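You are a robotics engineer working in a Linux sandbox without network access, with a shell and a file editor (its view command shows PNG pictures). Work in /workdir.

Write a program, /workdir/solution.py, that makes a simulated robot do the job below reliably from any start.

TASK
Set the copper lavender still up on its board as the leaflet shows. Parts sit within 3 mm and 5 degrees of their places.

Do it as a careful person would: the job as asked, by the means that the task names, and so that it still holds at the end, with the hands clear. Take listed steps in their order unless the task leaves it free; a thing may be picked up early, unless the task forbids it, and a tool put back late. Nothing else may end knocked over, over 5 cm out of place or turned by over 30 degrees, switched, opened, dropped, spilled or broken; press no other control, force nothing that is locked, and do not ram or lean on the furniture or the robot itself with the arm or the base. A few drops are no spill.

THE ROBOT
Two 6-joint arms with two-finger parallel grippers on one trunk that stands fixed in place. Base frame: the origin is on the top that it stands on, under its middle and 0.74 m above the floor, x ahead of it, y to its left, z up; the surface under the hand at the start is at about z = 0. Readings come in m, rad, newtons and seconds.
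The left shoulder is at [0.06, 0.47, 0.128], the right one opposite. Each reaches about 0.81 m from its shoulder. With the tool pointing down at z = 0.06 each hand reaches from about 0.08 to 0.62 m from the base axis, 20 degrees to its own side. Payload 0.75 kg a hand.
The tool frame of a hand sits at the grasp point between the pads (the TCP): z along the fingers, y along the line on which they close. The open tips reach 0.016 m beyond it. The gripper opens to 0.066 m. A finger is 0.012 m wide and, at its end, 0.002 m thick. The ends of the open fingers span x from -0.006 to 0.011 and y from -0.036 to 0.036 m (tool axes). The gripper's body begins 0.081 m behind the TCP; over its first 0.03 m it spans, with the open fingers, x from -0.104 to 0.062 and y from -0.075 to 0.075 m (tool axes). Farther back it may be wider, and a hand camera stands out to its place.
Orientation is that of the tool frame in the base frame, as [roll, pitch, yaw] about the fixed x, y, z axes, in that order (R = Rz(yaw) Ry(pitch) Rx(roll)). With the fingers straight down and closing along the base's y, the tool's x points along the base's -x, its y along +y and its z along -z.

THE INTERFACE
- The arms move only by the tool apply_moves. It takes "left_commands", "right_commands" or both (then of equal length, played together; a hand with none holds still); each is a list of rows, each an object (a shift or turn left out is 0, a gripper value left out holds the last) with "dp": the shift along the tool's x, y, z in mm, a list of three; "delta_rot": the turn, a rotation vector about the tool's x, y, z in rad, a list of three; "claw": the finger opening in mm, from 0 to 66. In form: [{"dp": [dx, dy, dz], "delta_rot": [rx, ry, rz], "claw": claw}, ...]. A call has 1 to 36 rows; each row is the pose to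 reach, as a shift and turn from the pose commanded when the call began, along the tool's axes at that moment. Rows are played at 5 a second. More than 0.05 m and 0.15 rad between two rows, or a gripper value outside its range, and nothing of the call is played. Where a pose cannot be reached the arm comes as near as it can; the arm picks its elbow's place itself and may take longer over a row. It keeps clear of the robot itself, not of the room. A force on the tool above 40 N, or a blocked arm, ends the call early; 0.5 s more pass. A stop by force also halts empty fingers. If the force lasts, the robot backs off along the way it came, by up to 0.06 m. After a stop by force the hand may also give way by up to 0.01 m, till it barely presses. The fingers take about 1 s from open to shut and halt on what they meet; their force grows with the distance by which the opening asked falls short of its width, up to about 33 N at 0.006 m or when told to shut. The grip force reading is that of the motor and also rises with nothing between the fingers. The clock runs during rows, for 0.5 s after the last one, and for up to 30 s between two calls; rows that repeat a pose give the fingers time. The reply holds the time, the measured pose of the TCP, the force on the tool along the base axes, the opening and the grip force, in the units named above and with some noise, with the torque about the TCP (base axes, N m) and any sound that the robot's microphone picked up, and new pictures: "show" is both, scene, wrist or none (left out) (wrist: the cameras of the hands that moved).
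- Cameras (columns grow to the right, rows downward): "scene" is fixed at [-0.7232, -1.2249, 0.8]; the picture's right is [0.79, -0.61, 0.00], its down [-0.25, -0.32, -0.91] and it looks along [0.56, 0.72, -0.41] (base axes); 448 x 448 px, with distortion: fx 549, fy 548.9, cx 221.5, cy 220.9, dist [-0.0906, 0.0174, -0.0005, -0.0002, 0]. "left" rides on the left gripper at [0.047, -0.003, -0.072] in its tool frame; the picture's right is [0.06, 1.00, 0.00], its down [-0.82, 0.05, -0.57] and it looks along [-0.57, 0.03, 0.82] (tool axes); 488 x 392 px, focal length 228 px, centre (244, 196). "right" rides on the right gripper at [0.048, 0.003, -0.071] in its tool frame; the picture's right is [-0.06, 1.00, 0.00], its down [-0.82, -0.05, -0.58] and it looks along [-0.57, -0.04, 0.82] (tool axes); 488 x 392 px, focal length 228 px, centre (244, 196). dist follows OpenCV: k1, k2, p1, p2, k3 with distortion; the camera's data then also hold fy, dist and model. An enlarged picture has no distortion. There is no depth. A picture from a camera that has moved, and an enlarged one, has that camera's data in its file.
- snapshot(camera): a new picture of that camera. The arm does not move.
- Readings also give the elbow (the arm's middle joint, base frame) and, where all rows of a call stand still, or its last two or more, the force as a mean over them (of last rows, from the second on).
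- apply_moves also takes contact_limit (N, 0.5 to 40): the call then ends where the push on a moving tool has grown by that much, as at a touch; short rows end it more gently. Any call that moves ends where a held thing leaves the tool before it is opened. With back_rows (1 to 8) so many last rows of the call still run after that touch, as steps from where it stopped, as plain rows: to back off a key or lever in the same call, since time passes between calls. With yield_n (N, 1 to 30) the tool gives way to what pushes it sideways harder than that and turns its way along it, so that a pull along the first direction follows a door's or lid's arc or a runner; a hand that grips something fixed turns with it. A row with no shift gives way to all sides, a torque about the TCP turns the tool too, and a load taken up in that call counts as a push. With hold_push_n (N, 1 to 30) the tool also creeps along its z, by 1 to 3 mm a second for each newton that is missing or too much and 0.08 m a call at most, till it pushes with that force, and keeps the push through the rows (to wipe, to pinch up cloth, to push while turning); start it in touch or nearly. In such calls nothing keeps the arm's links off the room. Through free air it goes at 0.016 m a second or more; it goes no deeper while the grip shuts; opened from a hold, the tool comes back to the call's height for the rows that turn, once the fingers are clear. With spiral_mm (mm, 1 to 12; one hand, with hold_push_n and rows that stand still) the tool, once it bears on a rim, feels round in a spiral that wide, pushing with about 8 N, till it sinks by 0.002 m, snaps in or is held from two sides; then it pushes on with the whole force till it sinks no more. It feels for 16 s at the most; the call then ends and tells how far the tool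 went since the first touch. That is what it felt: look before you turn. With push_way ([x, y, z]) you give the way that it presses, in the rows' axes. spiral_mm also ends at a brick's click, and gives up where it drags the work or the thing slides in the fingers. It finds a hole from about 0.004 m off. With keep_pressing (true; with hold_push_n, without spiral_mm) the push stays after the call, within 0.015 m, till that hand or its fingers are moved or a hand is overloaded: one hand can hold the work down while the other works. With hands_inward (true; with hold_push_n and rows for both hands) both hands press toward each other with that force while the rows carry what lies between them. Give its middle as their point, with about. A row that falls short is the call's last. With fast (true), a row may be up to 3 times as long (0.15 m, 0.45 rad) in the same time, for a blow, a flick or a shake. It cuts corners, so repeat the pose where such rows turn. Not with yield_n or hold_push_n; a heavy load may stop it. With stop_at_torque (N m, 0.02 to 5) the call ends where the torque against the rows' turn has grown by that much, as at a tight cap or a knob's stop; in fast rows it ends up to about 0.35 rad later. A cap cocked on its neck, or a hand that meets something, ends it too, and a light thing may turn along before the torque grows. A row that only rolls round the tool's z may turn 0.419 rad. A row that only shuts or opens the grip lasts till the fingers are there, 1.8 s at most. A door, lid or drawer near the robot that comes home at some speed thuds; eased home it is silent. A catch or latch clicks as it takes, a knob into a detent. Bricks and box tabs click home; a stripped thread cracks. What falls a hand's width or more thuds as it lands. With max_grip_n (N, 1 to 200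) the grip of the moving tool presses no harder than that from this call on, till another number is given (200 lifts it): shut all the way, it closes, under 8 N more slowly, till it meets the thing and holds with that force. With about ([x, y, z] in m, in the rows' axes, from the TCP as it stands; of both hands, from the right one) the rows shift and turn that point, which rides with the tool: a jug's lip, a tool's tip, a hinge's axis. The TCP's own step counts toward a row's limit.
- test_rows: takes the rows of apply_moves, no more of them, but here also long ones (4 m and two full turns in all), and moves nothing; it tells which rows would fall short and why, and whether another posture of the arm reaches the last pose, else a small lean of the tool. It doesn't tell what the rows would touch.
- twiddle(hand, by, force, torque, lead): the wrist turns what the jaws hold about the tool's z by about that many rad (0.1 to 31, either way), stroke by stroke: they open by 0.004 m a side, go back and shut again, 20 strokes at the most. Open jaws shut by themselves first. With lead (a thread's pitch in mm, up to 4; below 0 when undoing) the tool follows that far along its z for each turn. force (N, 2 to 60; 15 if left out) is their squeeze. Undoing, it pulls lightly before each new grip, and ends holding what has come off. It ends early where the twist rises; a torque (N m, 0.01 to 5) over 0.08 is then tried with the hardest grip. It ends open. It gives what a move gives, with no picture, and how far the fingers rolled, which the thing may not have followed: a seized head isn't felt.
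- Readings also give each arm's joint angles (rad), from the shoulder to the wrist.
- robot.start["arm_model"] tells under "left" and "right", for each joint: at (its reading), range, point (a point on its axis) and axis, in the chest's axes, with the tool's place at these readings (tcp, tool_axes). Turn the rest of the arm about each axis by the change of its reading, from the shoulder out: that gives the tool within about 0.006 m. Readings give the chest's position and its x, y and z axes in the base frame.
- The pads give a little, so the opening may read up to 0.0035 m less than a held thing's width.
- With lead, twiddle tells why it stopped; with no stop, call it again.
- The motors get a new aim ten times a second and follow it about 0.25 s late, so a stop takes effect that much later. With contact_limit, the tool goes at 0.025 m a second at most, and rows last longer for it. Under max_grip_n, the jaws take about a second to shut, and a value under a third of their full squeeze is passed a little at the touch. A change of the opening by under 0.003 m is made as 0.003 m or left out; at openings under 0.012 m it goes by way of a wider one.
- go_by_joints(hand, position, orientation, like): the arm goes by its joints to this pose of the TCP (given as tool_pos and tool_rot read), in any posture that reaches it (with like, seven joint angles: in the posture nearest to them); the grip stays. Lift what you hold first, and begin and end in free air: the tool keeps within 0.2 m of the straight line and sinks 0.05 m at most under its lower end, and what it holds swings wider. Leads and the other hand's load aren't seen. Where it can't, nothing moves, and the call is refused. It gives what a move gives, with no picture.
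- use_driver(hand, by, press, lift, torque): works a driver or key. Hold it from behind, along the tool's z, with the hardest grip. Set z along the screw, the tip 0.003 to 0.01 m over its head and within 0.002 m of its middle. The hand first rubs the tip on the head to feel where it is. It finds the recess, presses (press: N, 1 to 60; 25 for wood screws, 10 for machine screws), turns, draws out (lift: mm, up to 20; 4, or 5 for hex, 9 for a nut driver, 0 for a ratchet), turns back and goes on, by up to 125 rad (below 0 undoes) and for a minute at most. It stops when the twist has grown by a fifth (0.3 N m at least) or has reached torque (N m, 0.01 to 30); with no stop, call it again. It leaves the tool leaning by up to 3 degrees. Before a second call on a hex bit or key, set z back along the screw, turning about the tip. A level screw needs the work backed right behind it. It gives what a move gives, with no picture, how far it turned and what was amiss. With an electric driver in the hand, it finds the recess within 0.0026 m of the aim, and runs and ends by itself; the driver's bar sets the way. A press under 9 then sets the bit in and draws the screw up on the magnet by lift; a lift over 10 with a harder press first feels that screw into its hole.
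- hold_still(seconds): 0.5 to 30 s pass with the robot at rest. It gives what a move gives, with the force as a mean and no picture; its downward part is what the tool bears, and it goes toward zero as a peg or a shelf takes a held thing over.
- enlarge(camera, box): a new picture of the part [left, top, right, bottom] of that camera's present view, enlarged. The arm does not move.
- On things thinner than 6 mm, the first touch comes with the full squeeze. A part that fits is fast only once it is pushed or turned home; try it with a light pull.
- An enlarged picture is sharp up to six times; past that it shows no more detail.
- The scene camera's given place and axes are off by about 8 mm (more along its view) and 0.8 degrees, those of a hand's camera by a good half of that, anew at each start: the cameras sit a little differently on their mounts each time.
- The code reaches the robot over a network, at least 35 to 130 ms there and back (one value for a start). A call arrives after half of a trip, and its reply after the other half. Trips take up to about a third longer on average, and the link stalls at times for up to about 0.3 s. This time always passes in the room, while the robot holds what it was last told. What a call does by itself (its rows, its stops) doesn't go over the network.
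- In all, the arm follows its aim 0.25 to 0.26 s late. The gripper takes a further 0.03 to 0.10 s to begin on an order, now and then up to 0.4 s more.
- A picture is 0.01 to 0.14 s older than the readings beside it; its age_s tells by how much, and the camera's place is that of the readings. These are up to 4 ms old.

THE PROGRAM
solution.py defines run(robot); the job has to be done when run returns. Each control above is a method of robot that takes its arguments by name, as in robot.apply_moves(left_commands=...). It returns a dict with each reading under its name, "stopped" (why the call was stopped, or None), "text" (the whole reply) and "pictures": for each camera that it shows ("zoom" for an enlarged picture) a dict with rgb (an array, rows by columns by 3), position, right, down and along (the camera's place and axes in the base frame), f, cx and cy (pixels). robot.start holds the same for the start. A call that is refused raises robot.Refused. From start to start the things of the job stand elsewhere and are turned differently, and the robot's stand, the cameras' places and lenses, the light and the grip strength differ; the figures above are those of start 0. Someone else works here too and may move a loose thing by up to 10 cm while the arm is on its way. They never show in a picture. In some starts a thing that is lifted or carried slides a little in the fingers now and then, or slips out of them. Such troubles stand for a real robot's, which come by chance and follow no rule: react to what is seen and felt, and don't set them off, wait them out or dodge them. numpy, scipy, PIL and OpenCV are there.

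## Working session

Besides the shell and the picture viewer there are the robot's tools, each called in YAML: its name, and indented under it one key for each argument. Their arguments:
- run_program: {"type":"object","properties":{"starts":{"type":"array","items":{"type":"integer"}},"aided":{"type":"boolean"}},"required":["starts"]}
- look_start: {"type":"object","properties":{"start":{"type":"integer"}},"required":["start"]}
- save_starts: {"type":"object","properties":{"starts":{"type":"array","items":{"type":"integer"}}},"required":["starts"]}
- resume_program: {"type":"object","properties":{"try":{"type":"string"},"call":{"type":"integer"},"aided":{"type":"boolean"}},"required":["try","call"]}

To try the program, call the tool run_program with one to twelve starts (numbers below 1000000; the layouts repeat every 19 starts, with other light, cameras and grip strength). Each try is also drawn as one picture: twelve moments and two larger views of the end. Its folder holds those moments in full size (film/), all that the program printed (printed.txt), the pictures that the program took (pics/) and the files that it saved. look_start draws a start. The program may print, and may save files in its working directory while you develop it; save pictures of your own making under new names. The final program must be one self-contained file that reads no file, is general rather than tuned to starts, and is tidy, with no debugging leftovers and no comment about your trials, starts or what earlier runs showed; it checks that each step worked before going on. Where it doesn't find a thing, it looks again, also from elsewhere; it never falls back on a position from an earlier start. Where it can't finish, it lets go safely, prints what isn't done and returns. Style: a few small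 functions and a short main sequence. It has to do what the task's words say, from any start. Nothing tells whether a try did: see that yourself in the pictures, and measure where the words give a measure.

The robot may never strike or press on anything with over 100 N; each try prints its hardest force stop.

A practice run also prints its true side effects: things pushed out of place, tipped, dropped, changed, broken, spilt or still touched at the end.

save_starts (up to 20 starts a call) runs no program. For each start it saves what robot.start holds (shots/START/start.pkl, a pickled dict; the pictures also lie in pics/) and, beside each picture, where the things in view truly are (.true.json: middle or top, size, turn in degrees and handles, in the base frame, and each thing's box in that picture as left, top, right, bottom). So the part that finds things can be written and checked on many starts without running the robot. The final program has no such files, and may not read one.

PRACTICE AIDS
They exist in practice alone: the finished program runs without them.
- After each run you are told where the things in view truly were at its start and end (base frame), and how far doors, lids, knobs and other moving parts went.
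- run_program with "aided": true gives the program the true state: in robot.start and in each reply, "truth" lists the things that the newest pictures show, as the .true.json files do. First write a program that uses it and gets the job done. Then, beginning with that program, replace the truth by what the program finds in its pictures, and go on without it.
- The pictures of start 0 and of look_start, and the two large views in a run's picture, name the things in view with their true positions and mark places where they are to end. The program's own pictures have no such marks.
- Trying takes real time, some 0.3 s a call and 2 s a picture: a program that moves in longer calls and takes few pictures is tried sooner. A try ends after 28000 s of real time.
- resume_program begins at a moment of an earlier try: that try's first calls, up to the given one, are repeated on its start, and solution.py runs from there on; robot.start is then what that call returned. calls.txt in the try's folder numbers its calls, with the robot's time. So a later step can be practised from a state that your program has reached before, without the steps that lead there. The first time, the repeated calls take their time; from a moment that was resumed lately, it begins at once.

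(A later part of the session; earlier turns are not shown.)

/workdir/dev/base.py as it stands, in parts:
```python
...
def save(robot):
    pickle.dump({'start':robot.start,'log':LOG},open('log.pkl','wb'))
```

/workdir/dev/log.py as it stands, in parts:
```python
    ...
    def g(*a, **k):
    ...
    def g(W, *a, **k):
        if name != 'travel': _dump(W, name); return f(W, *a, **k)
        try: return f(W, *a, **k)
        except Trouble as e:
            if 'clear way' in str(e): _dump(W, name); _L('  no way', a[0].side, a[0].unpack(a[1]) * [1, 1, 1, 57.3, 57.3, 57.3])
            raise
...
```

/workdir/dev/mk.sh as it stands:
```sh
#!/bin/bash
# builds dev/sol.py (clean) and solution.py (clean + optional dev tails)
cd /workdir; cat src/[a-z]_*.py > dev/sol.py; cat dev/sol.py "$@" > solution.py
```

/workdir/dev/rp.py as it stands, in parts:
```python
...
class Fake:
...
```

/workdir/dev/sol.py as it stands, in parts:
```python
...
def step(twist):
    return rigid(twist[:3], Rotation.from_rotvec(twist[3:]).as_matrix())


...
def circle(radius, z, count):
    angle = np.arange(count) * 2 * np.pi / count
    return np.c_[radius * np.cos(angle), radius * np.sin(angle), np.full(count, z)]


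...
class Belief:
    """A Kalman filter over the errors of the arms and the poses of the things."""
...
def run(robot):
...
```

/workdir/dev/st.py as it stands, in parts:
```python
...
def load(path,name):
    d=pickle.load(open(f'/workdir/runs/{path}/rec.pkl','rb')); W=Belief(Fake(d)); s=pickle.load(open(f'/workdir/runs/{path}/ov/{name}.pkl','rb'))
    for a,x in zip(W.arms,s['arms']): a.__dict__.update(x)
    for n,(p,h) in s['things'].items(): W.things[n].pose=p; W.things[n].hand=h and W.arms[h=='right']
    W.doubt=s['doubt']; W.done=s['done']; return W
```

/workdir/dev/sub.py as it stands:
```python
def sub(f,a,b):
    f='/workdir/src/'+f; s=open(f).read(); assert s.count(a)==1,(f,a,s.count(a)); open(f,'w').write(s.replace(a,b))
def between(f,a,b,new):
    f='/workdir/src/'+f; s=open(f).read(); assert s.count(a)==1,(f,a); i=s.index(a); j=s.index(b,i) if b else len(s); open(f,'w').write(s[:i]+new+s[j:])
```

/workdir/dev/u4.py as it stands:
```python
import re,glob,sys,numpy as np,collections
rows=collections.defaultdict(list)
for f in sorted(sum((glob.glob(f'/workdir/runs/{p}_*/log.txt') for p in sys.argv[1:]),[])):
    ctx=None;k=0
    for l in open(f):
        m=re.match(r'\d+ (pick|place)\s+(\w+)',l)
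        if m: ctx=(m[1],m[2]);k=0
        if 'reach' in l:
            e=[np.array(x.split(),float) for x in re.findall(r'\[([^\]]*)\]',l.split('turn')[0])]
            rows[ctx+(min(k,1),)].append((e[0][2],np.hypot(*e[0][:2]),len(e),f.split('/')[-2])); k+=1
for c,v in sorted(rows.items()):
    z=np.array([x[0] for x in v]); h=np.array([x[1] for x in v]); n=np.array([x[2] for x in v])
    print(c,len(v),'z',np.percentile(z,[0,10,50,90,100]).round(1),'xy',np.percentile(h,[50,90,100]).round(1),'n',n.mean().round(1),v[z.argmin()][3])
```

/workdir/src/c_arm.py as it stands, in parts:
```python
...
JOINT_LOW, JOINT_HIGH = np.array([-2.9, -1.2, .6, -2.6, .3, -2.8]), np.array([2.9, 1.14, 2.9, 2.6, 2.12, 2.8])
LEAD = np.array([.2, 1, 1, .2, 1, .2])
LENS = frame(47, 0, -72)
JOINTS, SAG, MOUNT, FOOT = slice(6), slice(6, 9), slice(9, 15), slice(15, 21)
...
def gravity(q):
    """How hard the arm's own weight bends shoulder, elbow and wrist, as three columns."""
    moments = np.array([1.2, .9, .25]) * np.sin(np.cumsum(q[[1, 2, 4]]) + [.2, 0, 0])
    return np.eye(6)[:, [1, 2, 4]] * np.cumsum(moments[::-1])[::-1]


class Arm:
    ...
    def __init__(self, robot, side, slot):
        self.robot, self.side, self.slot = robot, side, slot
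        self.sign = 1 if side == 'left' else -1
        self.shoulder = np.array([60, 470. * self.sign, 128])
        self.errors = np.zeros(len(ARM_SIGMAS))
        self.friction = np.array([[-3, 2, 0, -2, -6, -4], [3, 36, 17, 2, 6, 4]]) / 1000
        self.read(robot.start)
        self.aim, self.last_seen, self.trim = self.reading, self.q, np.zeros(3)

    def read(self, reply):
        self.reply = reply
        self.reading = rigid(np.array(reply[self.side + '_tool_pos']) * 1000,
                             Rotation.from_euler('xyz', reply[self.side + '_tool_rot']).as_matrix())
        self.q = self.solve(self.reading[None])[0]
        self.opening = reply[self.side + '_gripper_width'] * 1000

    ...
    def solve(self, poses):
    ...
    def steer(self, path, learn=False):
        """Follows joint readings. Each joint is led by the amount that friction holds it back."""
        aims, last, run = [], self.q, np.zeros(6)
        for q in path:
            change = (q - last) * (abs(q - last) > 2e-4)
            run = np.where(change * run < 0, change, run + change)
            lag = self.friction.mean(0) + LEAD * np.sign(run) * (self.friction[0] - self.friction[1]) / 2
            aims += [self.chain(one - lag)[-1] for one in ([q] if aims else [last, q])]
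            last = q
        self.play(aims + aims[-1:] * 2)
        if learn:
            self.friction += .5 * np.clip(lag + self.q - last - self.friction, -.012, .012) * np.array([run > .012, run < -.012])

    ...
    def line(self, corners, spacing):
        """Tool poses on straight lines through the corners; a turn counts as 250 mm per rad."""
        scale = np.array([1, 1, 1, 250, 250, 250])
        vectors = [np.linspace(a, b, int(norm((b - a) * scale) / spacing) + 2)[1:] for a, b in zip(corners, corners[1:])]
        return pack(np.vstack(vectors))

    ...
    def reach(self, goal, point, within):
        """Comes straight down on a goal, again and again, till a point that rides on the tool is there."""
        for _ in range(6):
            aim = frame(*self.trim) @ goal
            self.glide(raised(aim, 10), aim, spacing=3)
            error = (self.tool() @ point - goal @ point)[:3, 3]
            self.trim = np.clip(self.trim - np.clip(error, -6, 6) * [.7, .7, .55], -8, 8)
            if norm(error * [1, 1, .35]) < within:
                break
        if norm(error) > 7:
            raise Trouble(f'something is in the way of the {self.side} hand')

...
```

```bash
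cd /workdir/dev && cat rp.py | head -20; cat > t17.py <<'E'
from rp import *
import glob
rows=[]
for k,f in enumerate(sorted(glob.glob('../runs/022_*/rec.pkl'))):
    d=pickle.load(open(f,'rb')); W=Belief(Fake(d))
    for i,(n,kw,o) in enumerate(d['log']):
        if n!='apply_moves': continue
        for s,a in enumerate(W.arms):
            c=kw.get(a.side+'_commands')
            if not c: continue
            aims=np.array([a.aim]+[a.aim@step(np.r_[r['dp'],r['delta_rot']]) for r in c]); Q=a.solve(aims); q0=a.q
            a.read(o); a.aim=a.reading if o['stopped'] else aims[-1]
            if o['stopped']: continue
            dq=np.diff(Q,axis=0); run=np.zeros(6)
            for ch in dq:
                ch=ch*(abs(ch)>2e-4); run=np.where(ch*run<0,ch,run+ch)
            sp=abs(dq[-6:]).max(0)
            rows.append(np.r_[k*2+s,i,len(c),a.opening,q0,a.q,Q[-1],run,sp,o[a.side+'_force']])
    del d
np.save('fr.npy',np.array(rows))
E
OMP_NUM_THREADS=1 python t17.py; cat > t18.py <<'E'
import numpy as np, matplotlib; matplotlib.use('Agg'); import matplotlib.pyplot as P
R=np.load('fr.npy'); q0,q,aim,run,sp=(R[:,4+6*k:10+6*k] for k in range(5))
m=np.array([1.2,.9,.25])*np.sin(np.cumsum(q[:,[1,2,4]],1)+[.2,0,0]); g=np.cumsum(m[:,::-1],1)[:,::-1]
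f,ax=P.subplots(2,3,figsize=(18,11))
for r,(j,gi) in enumerate(((1,0),(2,1))):
    for c,(name,sel) in enumerate((('fast',sp[:,j]>.015),('slow',sp[:,j]<=.015))):
        s=sel&(abs(run[:,j])>.012)
        ax[r,c].scatter(g[s,gi],(q-aim)[s,j]*1000,c=np.where(run[s,j]>0,'b','r'),s=6); ax[r,c].set_title(f'j{j} {name}'); ax[r,c].set_ylim(-25,60); ax[r,c].grid()
    s=(R[:,0]==1)&(abs(run[:,j])>.012)
    ax[r,2].scatter(g[s,gi],(q-aim)[s,j]*1000,c=np.where(run[s,j]>0,'b','r'),s=np.clip(abs(run[s,j])*300,4,80)); ax[r,2].set_ylim(-25,60); ax[r,2].grid()
P.tight_layout(); P.savefig('../view/a.png',dpi=70)
E
python t18.py
```

```text
import sys,pickle,json,glob,time; sys.path.insert(0,'/workdir/dev')
import sol
from sol import *
np.set_printoptions(precision=2,suppress=True,linewidth=200)
class Fake:
    def __init__(s,d): s.start=d['start']
    def snapshot(s,**k): return s.out
    enlarge=snapshot
def rdir(k): return sorted(glob.glob(f'/workdir/runs/*_start{k}/rec.pkl'))[-1] if isinstance(k,int) else k
def replay(k):
    d=pickle.load(open(rdir(k),'rb')); r=Fake(d); W=Belief(r)
    def gen():
        for n,kw,o in d['log']:
            if n=='apply_moves':
                for a in W.arms:
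                    if a.side+'_commands' in kw: a.read(o)
            elif n=='snapshot':
                r.out=o; yield W.look(W.arms[kw['camera']=='right'])
    return W,gen()
def truth(k):Traceback (most recent call last):
  File "/workdir/dev/t18.py", line 1, in <module>
    import numpy as np, matplotlib; matplotlib.use('Agg'); import matplotlib.pyplot as P
    ^^^^^^^^^^^^^^^^^^^^^^^^^^^^^^
ModuleNotFoundError: No module named 'matplotlib'
```

```bash
cd /workdir/dev && cat > t18.py <<'E'
import numpy as np, cv2
R=np.load('fr.npy'); q0,q,aim,run,sp=(R[:,4+6*k:10+6*k] for k in range(5))
m=np.array([1.2,.9,.25])*np.sin(np.cumsum(q[:,[1,2,4]],1)+[.2,0,0]); g=np.cumsum(m[:,::-1],1)[:,::-1]
def plot(x,y,c,t,xr):
    im=np.full((400,500,3),255,np.uint8)
    for v in range(-20,61,10): cv2.line(im,(0,int(300-v*5)),(500,int(300-v*5)),(220,)*3); cv2.putText(im,str(v),(0,int(300-v*5)),0,.4,(0,0,0))
    for a,b,k in zip(x,y,c): cv2.circle(im,(int((a-xr[0])/(xr[1]-xr[0])*500),int(300-b*5)),1,(255,0,0) if k else (0,0,255),-1)
    cv2.putText(im,t+str(xr),(40,15),0,.5,(0,0,0)); return im
rows=[]
for r,(j,gi,xr) in enumerate(((1,0,(.8,2.2)),(2,1,(.3,1.2)))):
    ims=[]
    for name,sel in (('fast',sp[:,j]>.015),('slow',sp[:,j]<=.015),('one',R[:,0]==1)):
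        s=sel&(abs(run[:,j])>.012)
        ims.append(plot(g[s,gi],(q-aim)[s,j]*1000,run[s,j]>0,f'j{j} {name}',xr))
    rows.append(np.hstack(ims))
cv2.imwrite('../view/a.png',np.vstack(rows))
E
python t18.py
```

```text
(no output)
```

View /workdir/view/a.png

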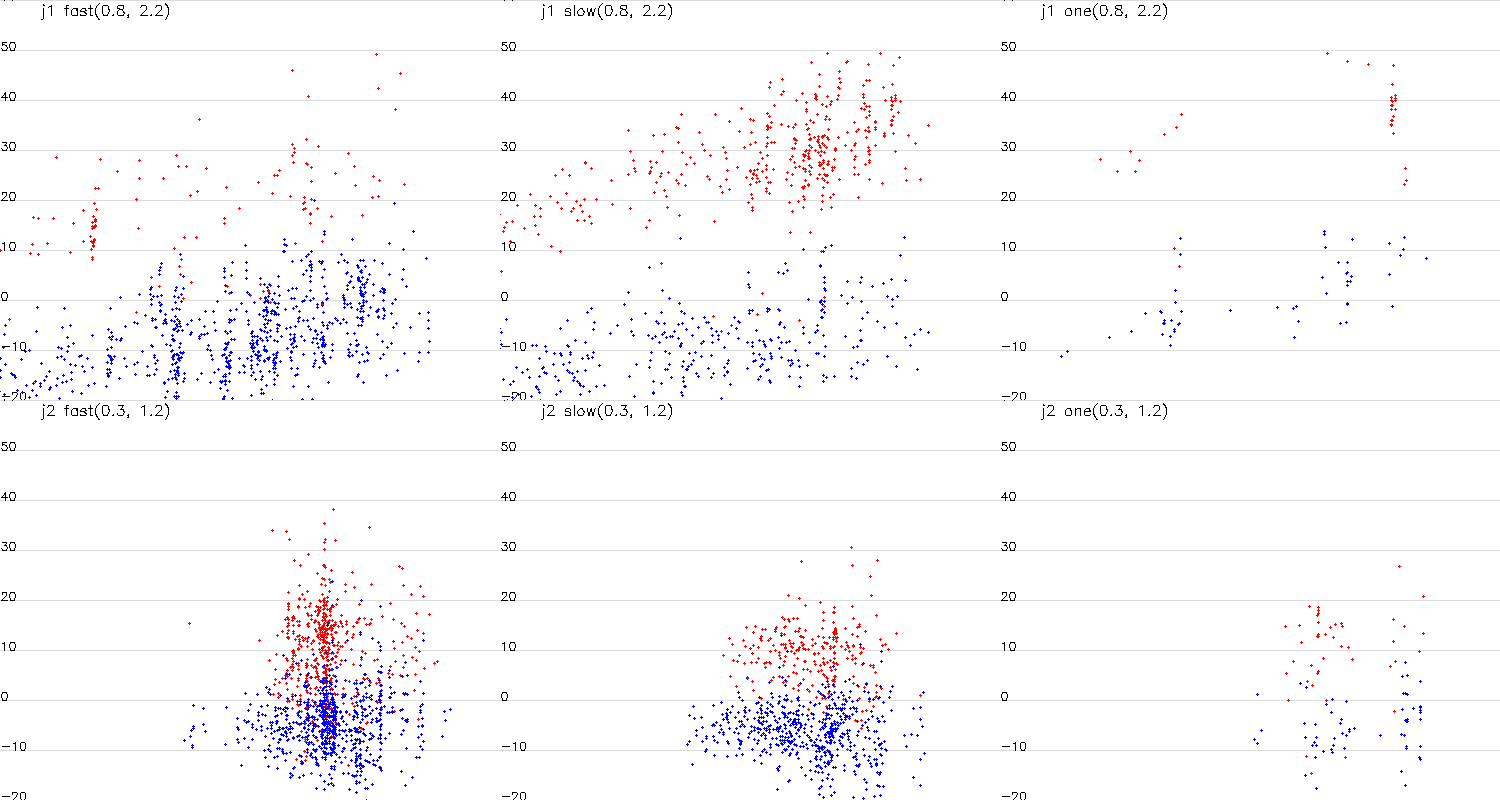

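```bash
cd /workdir/dev && cat > t18.py <<'E'
import numpy as np
np.set_printoptions(precision=1,suppress=True,linewidth=200)
R=np.load('fr.npy'); q0,q,aim,run,sp=(R[:,4+6*k:10+6*k] for k in range(5))
m=np.array([1.2,.9,.25])*np.sin(np.cumsum(q[:,[1,2,4]],1)+[.2,0,0]); g=np.cumsum(m[:,::-1],1)[:,::-1]
ids=np.eye(24)[R[:,0].astype(int)]; held=((R[:,3]<60)&(R[:,3]>1))
for j,gi in ((1,0),(2,1),(4,2)):
  for d in (1,-1):
    s=(run[:,j]*d>.02)&((q-q0)[:,j]*0==0)&(R[:,2]>8); y=(q-aim)[s,j]*1000
    for name,X in (('const',ids),('g',np.c_[ids,g[:,gi]]),('g+fast',np.c_[ids,g[:,gi],sp[:,j]>.015,held])):
        X=X[s]; w=np.ones(len(y))
        for _ in range(10):
            c=np.linalg.lstsq(X*w[:,None],y*w,rcond=None)[0]; r=y-X@c; w=1/np.sqrt(1+(r/4)**2)
        print(j,d,name,s.sum(),'mad',round(np.median(abs(r)),2),'p90',round(np.percentile(abs(r),90),1),'coef',c[24:],'int',np.percentile(c[:24],[10,50,90]))
for j in (0,3,5):
  for d in (1,-1):
    s=(run[:,j]*d>.02)&(R[:,2]>8); print(j,d,np.percentile((q-aim)[s,j]*1000,[10,50,90]))
E
python t18.py
```

```text
1 1 const 1153 mad 3.58 p90 10.0 coef [] int [-13.9 -10.9  -3.9]
1 1 g 1153 mad 2.92 p90 8.0 coef [8.7] int [-24.9 -21.8 -14.1]
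1 1 g+fast 1153 mad 2.86 p90 7.7 coef [7.8 1.2 1.6] int [-25.5 -22.5 -14.7]
1 -1 const 573 mad 8.57 p90 21.2 coef [] int [17.  21.9 31.1]
1 -1 g 573 mad 3.13 p90 8.8 coef [22.8] int [-11.1  -6.5  -1.3]
1 -1 g+fast 573 mad 2.73 p90 7.7 coef [19.3 -3.2  2.9] int [-7.5 -3.3  1.9]
2 1 const 1248 mad 3.19 p90 8.6 coef [] int [-8.6 -5.4 -2.6]
2 1 g 1248 mad 3.19 p90 8.6 coef [-0.1] int [-8.5 -5.3 -2.5]
2 1 g+fast 1248 mad 3.17 p90 8.5 coef [ 0.4  1.1 -1.3] int [-8.8 -5.4 -2.5]
2 -1 const 687 mad 3.74 p90 11.9 coef [] int [ 8.6 11.2 14.3]
2 -1 g 687 mad 3.75 p90 11.9 coef [-1.2] int [ 9.6 12.2 15.3]
2 -1 g+fast 687 mad 3.6 p90 12.1 coef [-7.1  0.8 -1.5] int [15.  17.6 20.6]
4 1 const 686 mad 2.86 p90 7.9 coef [] int [-6.5 -4.5 -1.6]
4 1 g 686 mad 2.83 p90 7.8 coef [18.2] int [-6.6 -4.7 -1.7]
4 1 g+fast 686 mad 2.83 p90 7.8 coef [13.6 -1.   0.8] int [-6.1 -4.4 -1.4]
4 -1 const 1300 mad 3.11 p90 7.7 coef [] int [2.1 4.2 7.1]
4 -1 g 1300 mad 3.05 p90 7.7 coef [22.7] int [1.  3.7 6.7]
4 -1 g+fast 1300 mad 2.94 p90 7.6 coef [24.5 -0.7  1.4] int [0.2 3.  5.8]
0 1 [-5.8  0.2 13.9]
0 -1 [-16.8  -0.4   7.2]
3 1 [-18.    0.6  15.3]
3 -1 [-13.7   1.1  18.5]
5 1 [-14.1  -1.7  11. ]
5 -1 [-13.3   0.3  12.4]
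```

```bash
cd /workdir/dev && python - <<'E'
from sub import *
sub('c_arm.py','np.array([[-3, 2, 0, -2, -6, -4], [3, 36, 17, 2, 6, 4]]) / 1000','np.array([[-3, -18, -4, -2, -5, -4], [3, -2, 13, 2, 5, 4]]) / 1000')
sub('c_arm.py','''            lag = self.friction.mean(0) + LEAD * np.sign(run) * (self.friction[0] - self.friction[1]) / 2
''','''            lags = self.friction + np.outer(LAG_PER_LOAD, gravity(q)[:, 0])
            lag = lags.mean(0) + LEAD * np.sign(run) * (lags[0] - lags[1]) / 2
''')
sub('c_arm.py','np.clip(lag + self.q - last - self.friction, -.012, .012)','np.clip(lag + self.q - last - lags, -.012, .012)')
sub('c_arm.py','LEAD = np.array([.2, 1, 1, .2, 1, .2])\n','LEAD, LAG_PER_LOAD = np.array([.2, 1, 1, .2, 1, .2]), (.009, .022)\n')
sub('c_arm.py','[.7, .7, .55], -8, 8)','[.7, .7, .55], -8, [8, 8, 14])')
E
cd ..; bash dev/mk.sh dev/log.py dev/rec.py
```

```text
(no output)
```

run_program:
  starts: [92,93,94,95,96,97,98,99,100,101,102,103]
  aided: true

```text
start 92: the program ran to its end; ended at 598 s after 317 calls; force stops 0; side effects: none; picture: runs/023_start92/film.png
truly, at the start (base frame, m): spirit burner middle [0.204, 0.265, 0.016], turned -144.0 degrees; iron stove ring middle [0.159, 0.123, 0.024], turned 124.0 degrees; copper boiler middle [0.344, 0.481, 0.032], turned -53.0 degrees; copper column middle [0.047, 0.17, 0.025], turned 18.0 degrees; lavender sieve middle [0.349, 0.3, 0.017], turned -107.0 degrees; copper onion head middle [0.443, 0.298, 0.031], turned -94.0 degrees; blue glass flask middle [0.401, -0.175, 0.02], turned 173.0 degrees; copper cooler middle [0.172, -0.066, 0.046], turned -40.0 degrees; swan neck pipe middle [0.493, -0.196, 0.077], turned -85.0 degrees; pipe holder middle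 [0.493, -0.196, 0.045], turned -85.0 degrees
truly, at the end (base frame, m): spirit burner middle [0.371, 0.145, 0.03], turned -133.0 degrees; iron stove ring middle [0.37, 0.145, 0.038], turned 154.0 degrees; copper boiler middle [0.37, 0.145, 0.085], turned -104.0 degrees; copper column middle [0.37, 0.146, 0.134], turned 67.0 degrees; copper onion head middle [0.37, 0.146, 0.182], turned -123.0 degrees; blue glass flask middle [0.371, -0.067, 0.034], turned 123.0 degrees; copper cooler middle [0.37, -0.015, 0.108], turned -90.0 degrees; swan neck pipe middle [0.37, 0.076, 0.201], turned -90.0 degrees; pipe holder middle [0.494, -0.195, 0.045], turned -85.0 degrees
the still is set up
real s 602 cpu 37 calls 317

start 93: the program ran to its end; ended at 657 s after 342 calls; force stops 0; side effects: none; picture: runs/023_start93/film.png
truly, at the start (base frame, m): spirit burner middle [0.195, 0.04, 0.016], turned -90.0 degrees; iron stove ring middle [0.082, 0.279, 0.024], turned -98.0 degrees; copper boiler middle [0.265, 0.249, 0.032], turned 10.0 degrees; copper column middle [0.454, 0.225, 0.025], turned 67.0 degrees; lavender sieve middle [0.35, 0.398, 0.017], turned -73.0 degrees; copper onion head middle [0.539, 0.338, 0.031], turned -105.0 degrees; blue glass flask middle [0.221, -0.031, 0.02], turned -76.0 degrees; copper cooler middle [0.31, -0.404, 0.046], turned -54.0 degrees; swan neck pipe middle [0.422, -0.355, 0.077], turned -90.0 degrees; leaflet middle [0.582, -0.084, 0.133], turned -86.0 degrees; pipe holder middle [0.422, -0.355, 0.045], turned -90.0 degrees
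truly, at the end (base frame, m): spirit burner middle [0.321, 0.044, 0.03], turned -80.0 degrees; iron stove ring middle [0.32, 0.045, 0.038], turned -76.0 degrees; copper boiler middle [0.32, 0.045, 0.085], turned 0.0 degrees; copper column middle [0.32, 0.045, 0.134], turned 15.0 degrees; copper onion head middle [0.319, 0.045, 0.182], turned -155.0 degrees; blue glass flask middle [0.321, -0.167, 0.034], turned 36.0 degrees; copper cooler middle [0.32, -0.116, 0.108], turned -90.0 degrees; swan neck pipe middle [0.32, -0.026, 0.201], turned -89.0 degrees; pipe holder middle [0.421, -0.354, 0.045], turned -90.0 degrees
the left arm was stopped: stopped in row 5 (left hand): the held thing left the tool; the commanded pose is now the measured one
the still is set up
real s 672 cpu 40 calls 342

start 94: the program ran to its end; ended at 607 s after 319 calls; force stops 0; side effects: none; picture: runs/023_start94/film.png
truly, at the start (base frame, m): spirit burner middle [0.447, 0.102, 0.016], turned -131.0 degrees; iron stove ring middle [0.136, 0.053, 0.024], turned 152.0 degrees; copper boiler middle [0.144, 0.286, 0.032], turned 54.0 degrees; copper column middle [0.464, 0.009, 0.025], turned 116.0 degrees; lavender sieve middle [0.448, 0.31, 0.017], turned -125.0 degrees; copper onion head middle [0.568, 0.335, 0.031], turned 173.0 degrees; blue glass flask middle [0.24, -0.274, 0.02], turned -171.0 degrees; copper cooler middle [0.286, -0.369, 0.046], turned -155.0 degrees; swan neck pipe middle [0.426, -0.27, 0.077], turned -74.0 degrees; pipe holder middle [0.426, -0.27, 0.045], turned -74.0 degrees; leaflet middle [0.639, -0.019, 0.133], turned -88.0 degrees
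truly, at the end (base frame, m): iron stove ring middle [0.321, 0.095, 0.038], turned 170.0 degrees; copper boiler middle [0.321, 0.094, 0.085], turned 74.0 degrees; copper column middle [0.321, 0.094, 0.134], turned 116.0 degrees; copper onion head middle [0.32, 0.094, 0.182], turned 132.0 degrees; blue glass flask middle [0.32, -0.116, 0.034], turned -169.0 degrees; copper cooler middle [0.32, -0.065, 0.108], turned -89.0 degrees; swan neck pipe middle [0.32, 0.025, 0.201], turned -90.0 degrees; pipe holder middle [0.424, -0.267, 0.045], turned -74.0 degrees
the still is set up
real s 607 cpu 38 calls 319

start 95: the program ran to its end; ended at 759 s after 370 calls; force stops 0; side effects: none; picture: runs/023_start95/film.png
truly, at the start (base frame, m): spirit burner middle [0.15, 0.131, 0.016], turned -56.0 degrees; iron stove ring middle [0.139, 0.24, 0.024], turned 81.0 degrees; copper boiler middle [0.385, 0.163, 0.032], turned -178.0 degrees; copper column middle [0.221, 0.362, 0.025], turned -93.0 degrees; lavender sieve middle [0.386, -0.001, 0.017], turned -153.0 degrees; copper onion head middle [0.438, 0.325, 0.031], turned -102.0 degrees; blue glass flask middle [0.144, -0.172, 0.02], turned -168.0 degrees; copper cooler middle [0.036, -0.297, 0.046], turned 45.0 degrees; swan neck pipe middle [0.423, -0.244, 0.077], turned -83.0 degrees; pipe holder middle [0.423, -0.244, 0.045], turned -83.0 degrees; leaflet middle [0.599, 0.026, 0.133], turned -89.0 degrees
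truly, at the end (base frame, m): spirit burner middle [0.27, 0.044, 0.03], turned -49.0 degrees; iron stove ring middle [0.27, 0.045, 0.038], turned 78.0 degrees; copper boiler middle [0.27, 0.045, 0.085], turned 160.0 degrees; copper column middle [0.27, 0.045, 0.134], turned 67.0 degrees; copper onion head middle [0.27, 0.045, 0.182], turned -142.0 degrees; blue glass flask middle [0.271, -0.167, 0.034], turned -150.0 degrees; copper cooler middle [0.27, -0.115, 0.108], turned -90.0 degrees; swan neck pipe middle [0.27, -0.024, 0.201], turned -90.0 degrees; pipe holder middle [0.423, -0.244, 0.045], turned -83.0 degrees
the left arm was stopped: stopped in row 6 (left hand): the held thing left the tool; the commanded pose is now the measured one
the sieve is not where it was
the still is set up
real s 742 cpu 49 calls 370

start 96: the program ran to its end; ended at 615 s after 317 calls; force stops 0; side effects: none; picture: runs/023_start96/film.png
truly, at the start (base frame, m): spirit burner middle [0.374, 0.455, 0.016], turned 91.0 degrees; iron stove ring middle [0.225, 0.3, 0.024], turned 140.0 degrees; copper boiler middle [0.379, 0.351, 0.032], turned 102.0 degrees; copper column middle [0.25, 0.459, 0.025], turned 76.0 degrees; lavender sieve middle [0.484, 0.198, 0.017], turned 77.0 degrees; copper onion head middle [0.669, 0.422, 0.031], turned 57.0 degrees; blue glass flask middle [0.182, -0.088, 0.02], turned -89.0 degrees; copper cooler middle [0.159, 0.108, 0.046], turned 40.0 degrees; swan neck pipe middle [0.399, -0.245, 0.077], turned -65.0 degrees; pipe holder middle [0.399, -0.245, 0.045], turned -65.0 degrees; leaflet middle [0.699, 0.1, 0.133], turned -90.0 degrees
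truly, at the end (base frame, m): spirit burner middle [0.37, 0.194, 0.03], turned 112.0 degrees; iron stove ring middle [0.37, 0.195, 0.038], turned 140.0 degrees; copper boiler middle [0.371, 0.196, 0.085], turned 83.0 degrees; copper column middle [0.371, 0.196, 0.134], turned 37.0 degrees; copper onion head middle [0.37, 0.196, 0.182], turned 18.0 degrees; blue glass flask middle [0.37, -0.016, 0.034], turned -68.0 degrees; copper cooler middle [0.371, 0.035, 0.108], turned -90.0 degrees; swan neck pipe middle [0.37, 0.126, 0.201], turned -90.0 degrees; pipe holder middle [0.397, -0.244, 0.045], turned -65.0 degrees
the still is set up
real s 618 cpu 36 calls 317

start 97: the program ran to its end; ended at 693 s after 364 calls; force stops 0; side effects: none; picture: runs/023_start97/film.png
truly, at the start (base frame, m): spirit burner middle [0.124, -0.054, 0.016], turned 117.0 degrees; iron stove ring middle [0.205, 0.239, 0.024], turned 22.0 degrees; copper boiler middle [0.16, 0.104, 0.032], turned 69.0 degrees; copper column middle [0.311, 0.32, 0.025], turned -95.0 degrees; lavender sieve middle [0.365, 0.236, 0.017], turned -137.0 degrees; copper onion head middle [0.415, 0.473, 0.031], turned -152.0 degrees; blue glass flask middle [0.124, -0.178, 0.02], turned -105.0 degrees; copper cooler middle [0.574, -0.277, 0.046], turned -36.0 degrees; swan neck pipe middle [0.373, -0.35, 0.077], turned -105.0 degrees; pipe holder middle [0.373, -0.35, 0.045], turned -105.0 degrees; leaflet middle [0.535, 0.08, 0.133], turned -87.0 degrees
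truly, at the end (base frame, m): spirit burner middle [0.271, 0.095, 0.03], turned 137.0 degrees; iron stove ring middle [0.271, 0.094, 0.038], turned 14.0 degrees; copper boiler middle [0.271, 0.095, 0.085], turned 88.0 degrees; copper column middle [0.272, 0.094, 0.134], turned -124.0 degrees; copper onion head middle [0.271, 0.095, 0.182], turned 151.0 degrees; blue glass flask middle [0.27, -0.117, 0.034], turned -94.0 degrees; copper cooler middle [0.271, -0.065, 0.108], turned -90.0 degrees; swan neck pipe middle [0.271, 0.025, 0.201], turned -90.0 degrees; pipe holder middle [0.372, -0.35, 0.045], turned -106.0 degrees
the boiler is not where it was
the still is set up
real s 675 cpu 43 calls 364

start 98: the program ran to its end; ended at 511 s after 240 calls; force stops 0; side effects: none; picture: runs/023_start98/film.png
truly, at the start (base frame, m): spirit burner middle [0.278, 0.543, 0.016], turned -81.0 degrees; iron stove ring middle [0.221, 0.388, 0.024], turned -115.0 degrees; copper boiler middle [0.509, 0.077, 0.032], turned 97.0 degrees; copper column middle [0.486, 0.483, 0.025], turned -53.0 degrees; lavender sieve middle [0.255, 0.162, 0.017], turned 127.0 degrees; copper onion head middle [0.368, 0.413, 0.031], turned -35.0 degrees; blue glass flask middle [0.198, 0.046, 0.02], turned 105.0 degrees; copper cooler middle [0.243, -0.084, 0.046], turned -159.0 degrees; swan neck pipe middle [0.463, -0.123, 0.077], turned -106.0 degrees; pipe holder middle [0.463, -0.123, 0.045], turned -106.0 degrees; leaflet middle [0.687, 0.017, 0.133], turned -94.0 degrees
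truly, at the end (base frame, m): spirit burner middle [0.37, 0.194, 0.03], turned -142.0 degrees; iron stove ring middle [0.37, 0.195, 0.038], turned -128.0 degrees; copper boiler middle [0.371, 0.194, 0.085], turned 95.0 degrees; copper column middle [0.37, 0.194, 0.134], turned -95.0 degrees; lavender sieve middle [0.255, 0.162, 0.017], turned 127.0 degrees; copper onion head middle [0.368, 0.413, 0.031], turned -35.0 degrees; blue glass flask middle [0.198, 0.046, 0.02], turned 105.0 degrees; copper cooler middle [0.243, -0.084, 0.046], turned -159.0 degrees; swan neck pipe middle [0.463, -0.123, 0.077], turned -106.0 degrees; pipe holder middle [0.463, -0.123, 0.045], turned -106.0 degrees; leaflet middle [0.687, 0.017, 0.133], turned -94.0 degrees
the boiler is not where it was
the sieve is not where it was
the sieve is not where it was
the sieve is not where it was
the sieve is not where it was
the sieve is not where it was
too many troubles
real s 492 cpu 55 calls 240

start 99: the program ran to its end; ended at 702 s after 357 calls; force stops 0; side effects: none; picture: runs/023_start99/film.png
truly, at the start (base frame, m): iron stove ring middle [0.252, 0.457, 0.024], turned -19.0 degrees; copper boiler middle [0.176, 0.141, 0.032], turned -85.0 degrees; copper column middle [0.37, 0.488, 0.025], turned -43.0 degrees; lavender sieve middle [0.256, 0.322, 0.017], turned 34.0 degrees; copper onion head middle [0.408, 0.387, 0.031], turned 162.0 degrees; blue glass flask middle [0.115, 0.038, 0.02], turned -11.0 degrees; copper cooler middle [0.464, 0.056, 0.046], turned 91.0 degrees; swan neck pipe middle [0.447, -0.174, 0.077], turned -125.0 degrees; pipe holder middle [0.447, -0.174, 0.045], turned -125.0 degrees
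truly, at the end (base frame, m): spirit burner middle [0.32, 0.195, 0.03], turned -35.0 degrees; iron stove ring middle [0.321, 0.195, 0.038], turned -67.0 degrees; copper boiler middle [0.321, 0.194, 0.085], turned -64.0 degrees; copper column middle [0.321, 0.194, 0.134], turned -94.0 degrees; copper onion head middle [0.32, 0.195, 0.182], turned 124.0 degrees; blue glass flask middle [0.321, -0.017, 0.034], turned 10.0 degrees; copper cooler middle [0.32, 0.035, 0.108], turned -90.0 degrees; swan neck pipe middle [0.32, 0.125, 0.201], turned -90.0 degrees; pipe holder middle [0.446, -0.175, 0.045], turned -125.0 degrees
the burner is not where it was
the left hand has no clear way
the still is set up
real s 683 cpu 41 calls 357

start 100: the program ran to its end; ended at 737 s after 365 calls; force stops 0; side effects: none; picture: runs/023_start100/film.png
truly, at the start (base frame, m): spirit burner middle [0.224, 0.34, 0.016], turned 82.0 degrees; iron stove ring middle [0.125, 0.065, 0.024], turned 178.0 degrees; copper boiler middle [0.518, 0.08, 0.032], turned 115.0 degrees; copper column middle [0.34, 0.26, 0.025], turned 99.0 degrees; lavender sieve middle [0.366, 0.38, 0.017], turned -54.0 degrees; copper onion head middle [0.549, 0.333, 0.031], turned 93.0 degrees; blue glass flask middle [0.203, -0.052, 0.02], turned -45.0 degrees; copper cooler middle [0.272, -0.253, 0.046], turned -103.0 degrees; swan neck pipe middle [0.455, -0.292, 0.077], turned -107.0 degrees; pipe holder middle [0.455, -0.292, 0.045], turned -107.0 degrees; leaflet middle [0.704, -0.099, 0.133], turned -88.0 degrees
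truly, at the end (base frame, m): copper boiler middle [0.37, 0.046, 0.085], turned 105.0 degrees; copper column middle [0.369, 0.045, 0.134], turned 88.0 degrees; copper onion head middle [0.369, 0.045, 0.182], turned 60.0 degrees; blue glass flask middle [0.37, -0.166, 0.034], turned -23.0 degrees; copper cooler middle [0.37, -0.116, 0.108], turned -89.0 degrees; swan neck pipe middle [0.369, -0.024, 0.201], turned -90.0 degrees; pipe holder middle [0.454, -0.292, 0.045], turned -107.0 degrees
the left arm was stopped: stopped in row 6 (left hand): the held thing left the tool; the commanded pose is now the measured one
the still is set up
real s 713 cpu 41 calls 365

start 101: the program ran to its end; ended at 585 s after 309 calls; force stops 0; side effects: none; picture: runs/023_start101/film.png
truly, at the start (base frame, m): spirit burner middle [0.106, 0.217, 0.016], turned -103.0 degrees; iron stove ring middle [0.169, 0.338, 0.024], turned -34.0 degrees; copper boiler middle [0.106, 0.077, 0.032], turned 83.0 degrees; copper column middle [0.408, 0.056, 0.025], turned -135.0 degrees; lavender sieve middle [0.385, 0.255, 0.017], turned 178.0 degrees; copper onion head middle [0.229, 0.179, 0.031], turned -138.0 degrees; blue glass flask middle [0.116, -0.183, 0.02], turned -20.0 degrees; copper cooler middle [0.425, -0.105, 0.046], turned 65.0 degrees; swan neck pipe middle [0.273, -0.386, 0.077], turned -97.0 degrees; pipe holder middle [0.273, -0.386, 0.045], turned -97.0 degrees; leaflet middle [0.613, -0.041, 0.133], turned -90.0 degrees
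truly, at the end (base frame, m): spirit burner middle [0.27, 0.044, 0.03], turned -84.0 degrees; iron stove ring middle [0.27, 0.045, 0.038], turned -52.0 degrees; copper boiler middle [0.271, 0.044, 0.085], turned 103.0 degrees; copper column middle [0.27, 0.045, 0.134], turned -144.0 degrees; copper onion head middle [0.27, 0.045, 0.182], turned -158.0 degrees; blue glass flask middle [0.27, -0.166, 0.034], turned -10.0 degrees; copper cooler middle [0.27, -0.115, 0.108], turned -90.0 degrees; swan neck pipe middle [0.27, -0.025, 0.201], turned -90.0 degrees; pipe holder middle [0.273, -0.386, 0.045], turned -97.0 degrees
the still is set up
real s 598 cpu 37 calls 309

start 102: the program ran to its end; ended at 682 s after 362 calls; force stops 0; side effects: none; picture: runs/023_start102/film.png
truly, at the start (base frame, m): spirit burner middle [0.299, 0.313, 0.016], turned -69.0 degrees; iron stove ring middle [0.225, 0.009, 0.024], turned 111.0 degrees; copper boiler middle [0.094, 0.276, 0.032], turned 152.0 degrees; copper column middle [0.216, 0.152, 0.025], turned 47.0 degrees; lavender sieve middle [0.534, 0.152, 0.017], turned 39.0 degrees; copper onion head middle [0.437, 0.28, 0.031], turned -39.0 degrees; blue glass flask middle [0.325, -0.36, 0.02], turned 25.0 degrees; copper cooler middle [0.274, -0.175, 0.046], turned -73.0 degrees; swan neck pipe middle [0.512, -0.301, 0.077], turned -105.0 degrees; pipe holder middle [0.512, -0.301, 0.045], turned -105.0 degrees; leaflet middle [0.704, -0.127, 0.133], turned -87.0 degrees
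truly, at the end (base frame, m): iron stove ring middle [0.37, 0.045, 0.038], turned 131.0 degrees; copper boiler middle [0.37, 0.044, 0.085], turned -178.0 degrees; copper column middle [0.369, 0.045, 0.134], turned 57.0 degrees; copper onion head middle [0.369, 0.046, 0.182], turned -59.0 degrees; blue glass flask middle [0.37, -0.166, 0.034], turned 105.0 degrees; copper cooler middle [0.37, -0.115, 0.108], turned -90.0 degrees; swan neck pipe middle [0.37, -0.024, 0.201], turned -90.0 degrees; pipe holder middle [0.512, -0.301, 0.045], turned -105.0 degrees
the burner is not seated yet
the sieve is not where it was
the still is set up
real s 687 cpu 40 calls 362

start 103: the program ran to its end; ended at 705 s after 356 calls; force stops 0; side effects: none; picture: runs/023_start103/film.png
truly, at the start (base frame, m): spirit burner middle [0.286, 0.396, 0.016], turned 161.0 degrees; iron stove ring middle [0.143, 0.298, 0.024], turned 86.0 degrees; copper boiler middle [0.376, 0.212, 0.032], turned 149.0 degrees; copper column middle [0.178, 0.17, 0.025], turned 21.0 degrees; lavender sieve middle [0.448, 0.352, 0.017], turned -50.0 degrees; copper onion head middle [0.441, -0.095, 0.031], turned -163.0 degrees; blue glass flask middle [0.105, -0.016, 0.02], turned -161.0 degrees; copper cooler middle [0.126, -0.195, 0.046], turned 179.0 degrees; swan neck pipe middle [0.309, -0.381, 0.077], turned -89.0 degrees; leaflet middle [0.643, -0.133, 0.133], turned -88.0 degrees; pipe holder middle [0.309, -0.381, 0.045], turned -89.0 degrees
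truly, at the end (base frame, m): iron stove ring middle [0.32, 0.044, 0.038], turned 86.0 degrees; copper boiler middle [0.32, 0.045, 0.085], turned 128.0 degrees; copper column middle [0.32, 0.045, 0.134], turned 25.0 degrees; copper onion head middle [0.319, 0.045, 0.182], turned -151.0 degrees; blue glass flask middle [0.32, -0.166, 0.034], turned -100.0 degrees; copper cooler middle [0.32, -0.115, 0.108], turned -90.0 degrees; swan neck pipe middle [0.319, -0.025, 0.201], turned -90.0 degrees; pipe holder middle [0.308, -0.38, 0.045], turned -89.0 degrees
the left arm was stopped: stopped in row 6 (left hand): the held thing left the tool; the commanded pose is now the measured one
the still is set up
real s 716 cpu 40 calls 356
```

```bash
cd /workdir/runs && python ../dev/u4.py 023 | grep place; awk '/move_part  sieve/{f=1} f' 023_start98/log.txt | grep -v 'look_out' | cut -c1-200 | head -50; grep -B22 -A14 "seated burner False" 023_start102/log.txt | cut -c1-200 | tail -60;  cat ../dev/ov.py
```

```text
('place', 'boiler', 0) 12 z [-5.4 -2.6 -0.9  1.2  1.7] xy [1.2 2.3 3.7] n 1.2 023_start93
('place', 'boiler', 1) 12 z [-1.4 -0.7 -0.2  1.8  1.9] xy [0.9 1.7 2.9] n 2.8 023_start103
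('place', 'burner', 0) 13 z [-1.1  0.3  2.3  2.7  2.8] xy [1.9 3.3 3.7] n 1.5 023_start102
('place', 'burner', 1) 15 z [-1.4 -0.5  0.1  1.3  1.6] xy [1.1 1.9 2.4] n 2.6 023_start102
('place', 'column', 0) 12 z [-2.7 -2.5 -0.6  0.4  1.5] xy [1.  1.9 2.3] n 1.1 023_start99
('place', 'column', 1) 12 z [-1.5 -0.4  0.2  1.6  1.8] xy [0.6 0.9 1.3] n 2.2 023_start103
('place', 'cooler', 0) 11 z [-6.3 -4.9 -1.9  0.3  0.7] xy [1.7 2.7 4.3] n 1.6 023_start99
('place', 'cooler', 1) 11 z [-1.3 -0.7 -0.1  2.3  4. ] xy [1.  1.2 1.9] n 2.8 023_start103
('place', 'flask', 0) 11 z [-1.4  0.   1.4  3.5  3.7] xy [3.  5.8 6.3] n 1.8 023_start103
('place', 'flask', 1) 11 z [-2.7 -1.  -0.1  0.5  1.2] xy [1.1 1.7 1.8] n 2.8 023_start92
('place', 'head', 0) 11 z [-4.5 -2.5 -1.   1.7  1.7] xy [1.7 2.3 7.3] n 1.4 023_start96
('place', 'head', 1) 11 z [-1.5 -0.5 -0.2  0.8  1.5] xy [0.7 1.2 1.4] n 1.9 023_start96
('place', 'pipe', 0) 11 z [-8.8 -5.7 -0.7  2.5  5.8] xy [1.7 4.1 7. ] n 1.7 023_start99
('place', 'pipe', 1) 11 z [-1.6 -1.5  0.1  1.2  1.4] xy [0.8 1.3 1.7] n 2.3 023_start99
('place', 'ring', 0) 12 z [-6.4 -1.   0.3  1.2  1.8] xy [1.3 2.1 2.6] n 1.4 023_start100
('place', 'ring', 1) 12 z [-0.8 -0.6  0.4  1.   2.8] xy [0.8 1.3 1.6] n 2.2 023_start102
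('place', 'sieve', 0) 11 z [-1.4 -0.6  1.6  3.1  4.2] xy [1.  1.7 2.5] n 1.1 023_start103
('place', 'sieve', 1) 11 z [-1.9 -1.6  0.5  2.2  2.8] xy [0.5 1.1 2. ] n 1.8 023_start96
166 move_part  sieve 
166 plan_move  sieve  
166   plan 0.0 left tilt 0
166 pick  sieve left 
170   fit sieve 0.8 at [258.82 159.54  -0.  ] d [-3.5   2.89  0.02] [-0.  0. -0.]
171   reach 1 [ 0.8 -0.5  0.2] turn [-0.3 -0.2  0.3]
172   fit sieve 0.7 at [258.64 159.77   0.02] d [-0.18  0.22  0.02] [-0. -0. -0.]
173   reach 1 [ 0.1 -0.4  0.9] turn [-0.4 -0.2  0.2]
174   fit sieve 0.64 at [258.64 159.77   0.02] d [-0. -0.  0.] [-0.  0.  0.]
175   !! pick Trouble('the sieve is not where it was')
175   !! move_part Trouble('the sieve is not where it was')
175 recover  sieve
175 free_hands 
177 search  sieve
177 look_round  
179   post [175.24 303.31 192.61 -59.93   6.76   0.31]
181   post [209.84   2.85 194.25  71.81   7.23  -0.43]
183   post [ 308.98  316.89  194.04 -108.28    7.25   -0.22]
183   fit sieve 0.92 at [259.17 157.72  -0.81] d [ 0.53 -2.05 -0.83] [-1.1 -1.  -0. ]
183   found sieve [259.17 157.72  -0.81] [-0.02  0.02  1.  ] 0
183 move_part  sieve 
183 plan_move  sieve  
183   plan 0.0 left tilt 0
183 pick  sieve left 
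186   fit sieve 0.84 at [258.58 158.1   -0.81] d [-0.6   0.38  0.02] [-0.1  0.4 -0.4]
187   reach 1 [-0.1 -1.1  1.3] turn [-0.2 -0.2  0.2]
188   fit sieve 0.71 at [258.09 158.13  -0.66] d [-0.48  0.03  0.15] [ 0.2  0.2 -0. ]
189   reach 1 [ 0.1  0.  -0.1] turn [-0.4 -0.1  0.1]
190   fit sieve 0.61 at [258.09 158.13  -0.66] d [-0.  0. -0.] [-0.  0.  0.]
191   !! pick Trouble('the sieve is not where it was')
191   !! move_part Trouble('the sieve is not where it was')
191 recover  sieve
191 free_hands 
193 search  sieve
193 look_round  
195   post [174.85 301.24 192.28 -60.05   6.67   0.25]
197   post [208.25   0.05 195.21  71.93   7.37  -0.55]
199   post [ 308.87  313.39  194.58 -107.89    7.36    0.3 ]
199   fit sieve 0.92 at [258.94 156.92  -0.31] d [ 0.86 -1.21  0.32] [ 0.5 -0.4  0. ]
199   found sieve [258.94 156.92  -0.31] [-0.02  0.01  1.  ] 0
199 move_part  sieve 
199 plan_move  sieve  
199   plan 0.0 left tilt 0
199 pick  sieve left 
202   fit sieve 0.84 at [258.64 157.76  -0.31] d [-0.3   0.84  0.01] [-0.3  0.2 -0.3]
203   reach 1 [-0.9 -1.   1.4] turn [-0.1 -0.2  0.1]
204   fit sieve 0.66 at [258.45 157.71  -0.3 ] d [-0.19 -0.05  0.01] [-0.1  0.2 -0.1]
206   reach 2 [ 0.7 -0.9  0.8] [0.1 0.6 0.5] turn [-0.  -0.  -0.1]
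207   fit sieve 0.65 at [258.45 157.71  -0.3 ] d [-0. -0.  0.] [ 0. -0. -0.]
208   !! pick Trouble('the sieve is not where it was')
38 move_part  burner 
38 plan_move  burner  
38   plan 0.0 left tilt 0
38 pick  burner left 
42   fit burner 0.97 at [303.84 310.98  -0.02] d [1.05 0.48 0.01] [ 0. -0.  0.]
44   reach 2 [-0.6 -2.2 -0. ] [-0.3 -0.7  0.4] turn [ 0.  -0.1  0.6]
45   fit burner 0.97 at [303.34 311.2    0.02] d [-0.51  0.22  0.04] [ 0. -0.  0.]
47   reach 2 [-0.7 -0.8 -0.4] [ 0.2 -0.6  0.4] turn [ 0.  -0.1  0.6]
48   fit burner 0.96 at [303.15 311.15   0.04] d [-0.19 -0.05  0.02] [-0.  0.  0.]
50   width 41.8
50 place  burner 
51 look_out  right    
53   post [ 160.87 -108.46  114.57   36.49   35.92   -0.1 ]
55   fit burner 0.98 at [369.8   42.05  50.57] d [-0.32  1.05  0.9 ] [ 0.9  0.1 -0. ]
57   reach 2 [-1.2 -2.8  2.5] [-0.7  0.2  0.5] turn [ 0.3 -0.5 -0.3]
59   fit burner 0.98 at [372.37  43.13  28.18] d [ 0.12  0.26 -0.21] [-0.3  0.1 -0. ]
60   reach 1 [ 0.3 -0.5 -0.1] turn [ 0.4 -0.3 -0.1]
60 lower  burner 
63   fit burner 0.95 at [373.29  42.44  14.83] d [-0.35 -0.05  0.19] [0.  0.5 0. ]
63   seated burner True [ 0.22 -0.33  0.83] [0.4 0.1 0. ] support 9.7
63 let_go  left  
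68   fit burner 0.95 at [373.88  38.71  16.99] d [ 0.46 -0.92 -2.07] [-5.2 -2.5 -0.1]
68   seated burner False [3.47 0.82 2.99] [ 1.3 -5.4 -0.1] support 
68 move_part  burner 
68 plan_move  burner  
68   plan 0.0 left tilt 0
68 pick  burner left 
72   fit burner 1.0 at [373.56  38.4   16.98] d [-0.2  -0.41 -0.03] [-0.2  0.1 -1.2]
73   reach 1 [-0.7 -1.3  2.8] turn [-0.5 -0.4  0. ]
74   fit burner 1.0 at [373.55  38.42  16.98] d [-0.01  0.01  0.  ] [-0.1 -0.  -0.2]
76   reach 2 [-0.4 -0.9  0.4] [-0.8  0.3 -0. ] turn [-0.1 -0.1  0.1]
77   fit burner 0.99 at [373.59  38.42  16.98] d [0.03 0.02 0.  ] [-0.1  0.  -0.4]
79   width 42.0
79 place  burner 
80 look_out  right    
82   post [ 162.67 -105.62  119.33   36.29   36.24    0.13]
84   fit burner 0.98 at [375.78  42.39  50.62] d [ 1.22 -0.04  1.5 ] [ 0.7 -0.3  0. ]
import sys,cv2,glob,numpy as np
# ov.py scale RUN:call ...
s=float(sys.argv[1]); ims=[]
for a in sys.argv[2:]:
    d,n=a.split(':'); fs=glob.glob(f'/workdir/runs/{d}/ov/{int(n):03d}_*'); import os; ims.append(cv2.imread(max(fs,key=os.path.getmtime)))
w=max(i.shape[1] for i in ims); o=np.vstack([cv2.copyMakeBorder(i,0,0,0,w-i.shape[1],0) for i in ims])
cv2.imwrite('/workdir/view/a.png',cv2.resize(o,None,fx=s,fy=s,interpolation=cv2.INTER_AREA))
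```

```bash
cd /workdir && python - <<'E'
import cv2,numpy as np
ims=[cv2.imread(f'runs/023_start98/ov/{n}_sieve.jpg') for n in (170,172,174)]
cv2.imwrite('view/a.png',np.hstack([cv2.resize(i[150:550,170:570],None,fx=1.3,fy=1.3) for i in ims]))
E
python dev/ov.py .6 023_start102:63 023_start102:68 && mv view/a.png view/b.png && python - <<'E'
import cv2,numpy as np
ims=[cv2.imread(f'runs/023_start98/ov/{n}_sieve.jpg') for n in (170,172,174)]
cv2.imwrite('view/a.png',np.hstack([cv2.resize(i[150:550,170:570],None,fx=1.3,fy=1.3) for i in ims]))
E
grep -h -A8 "^[0-9]* pick " runs/02[23]*/log.txt | grep " fit " | awk '{a[$3]=a[$3]" "$4} END{for(k in a){n=split(a[k],v," "); asort(v); print k,n,v[1],v[2],v[3],v[4],v[5],v[6],v[7],v[8],v[9],v[10],v[int(n*.2)],v[int(n/2)]}}' 2>/dev/null || true
```

```text
cooler 84 0.85 0.86 0.88 0.89 0.89 0.89 0.91 0.91 0.91 0.91 0.92 0.94
sieve 87 0.06 0.08 0.6 0.61 0.61 0.64 0.65 0.66 0.67 0.69 0.75 0.83
column 84 0.04 0.32 0.83 0.86 0.87 0.88 0.88 0.89 0.89 0.89 0.92 0.95
pipe 75 0.82 0.85 0.86 0.87 0.88 0.88 0.9 0.9 0.9 0.9 0.92 0.94
flask 69 0.87 0.87 0.88 0.89 0.89 0.89 0.91 0.91 0.91 0.91 0.92 0.95
ring 78 0.84 0.88 0.89 0.89 0.9 0.91 0.91 0.91 0.92 0.92 0.92 0.96
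burner 88 0.05 0.89 0.89 0.92 0.93 0.93 0.93 0.94 0.94 0.94 0.95 0.97
head 73 0.17 0.89 0.9 0.9 0.91 0.92 0.92 0.93 0.93 0.94 0.94 0.96
boiler 74 0.18 0.2 0.76 0.81 0.81 0.85 0.86 0.86 0.86 0.86 0.89 0.92
```

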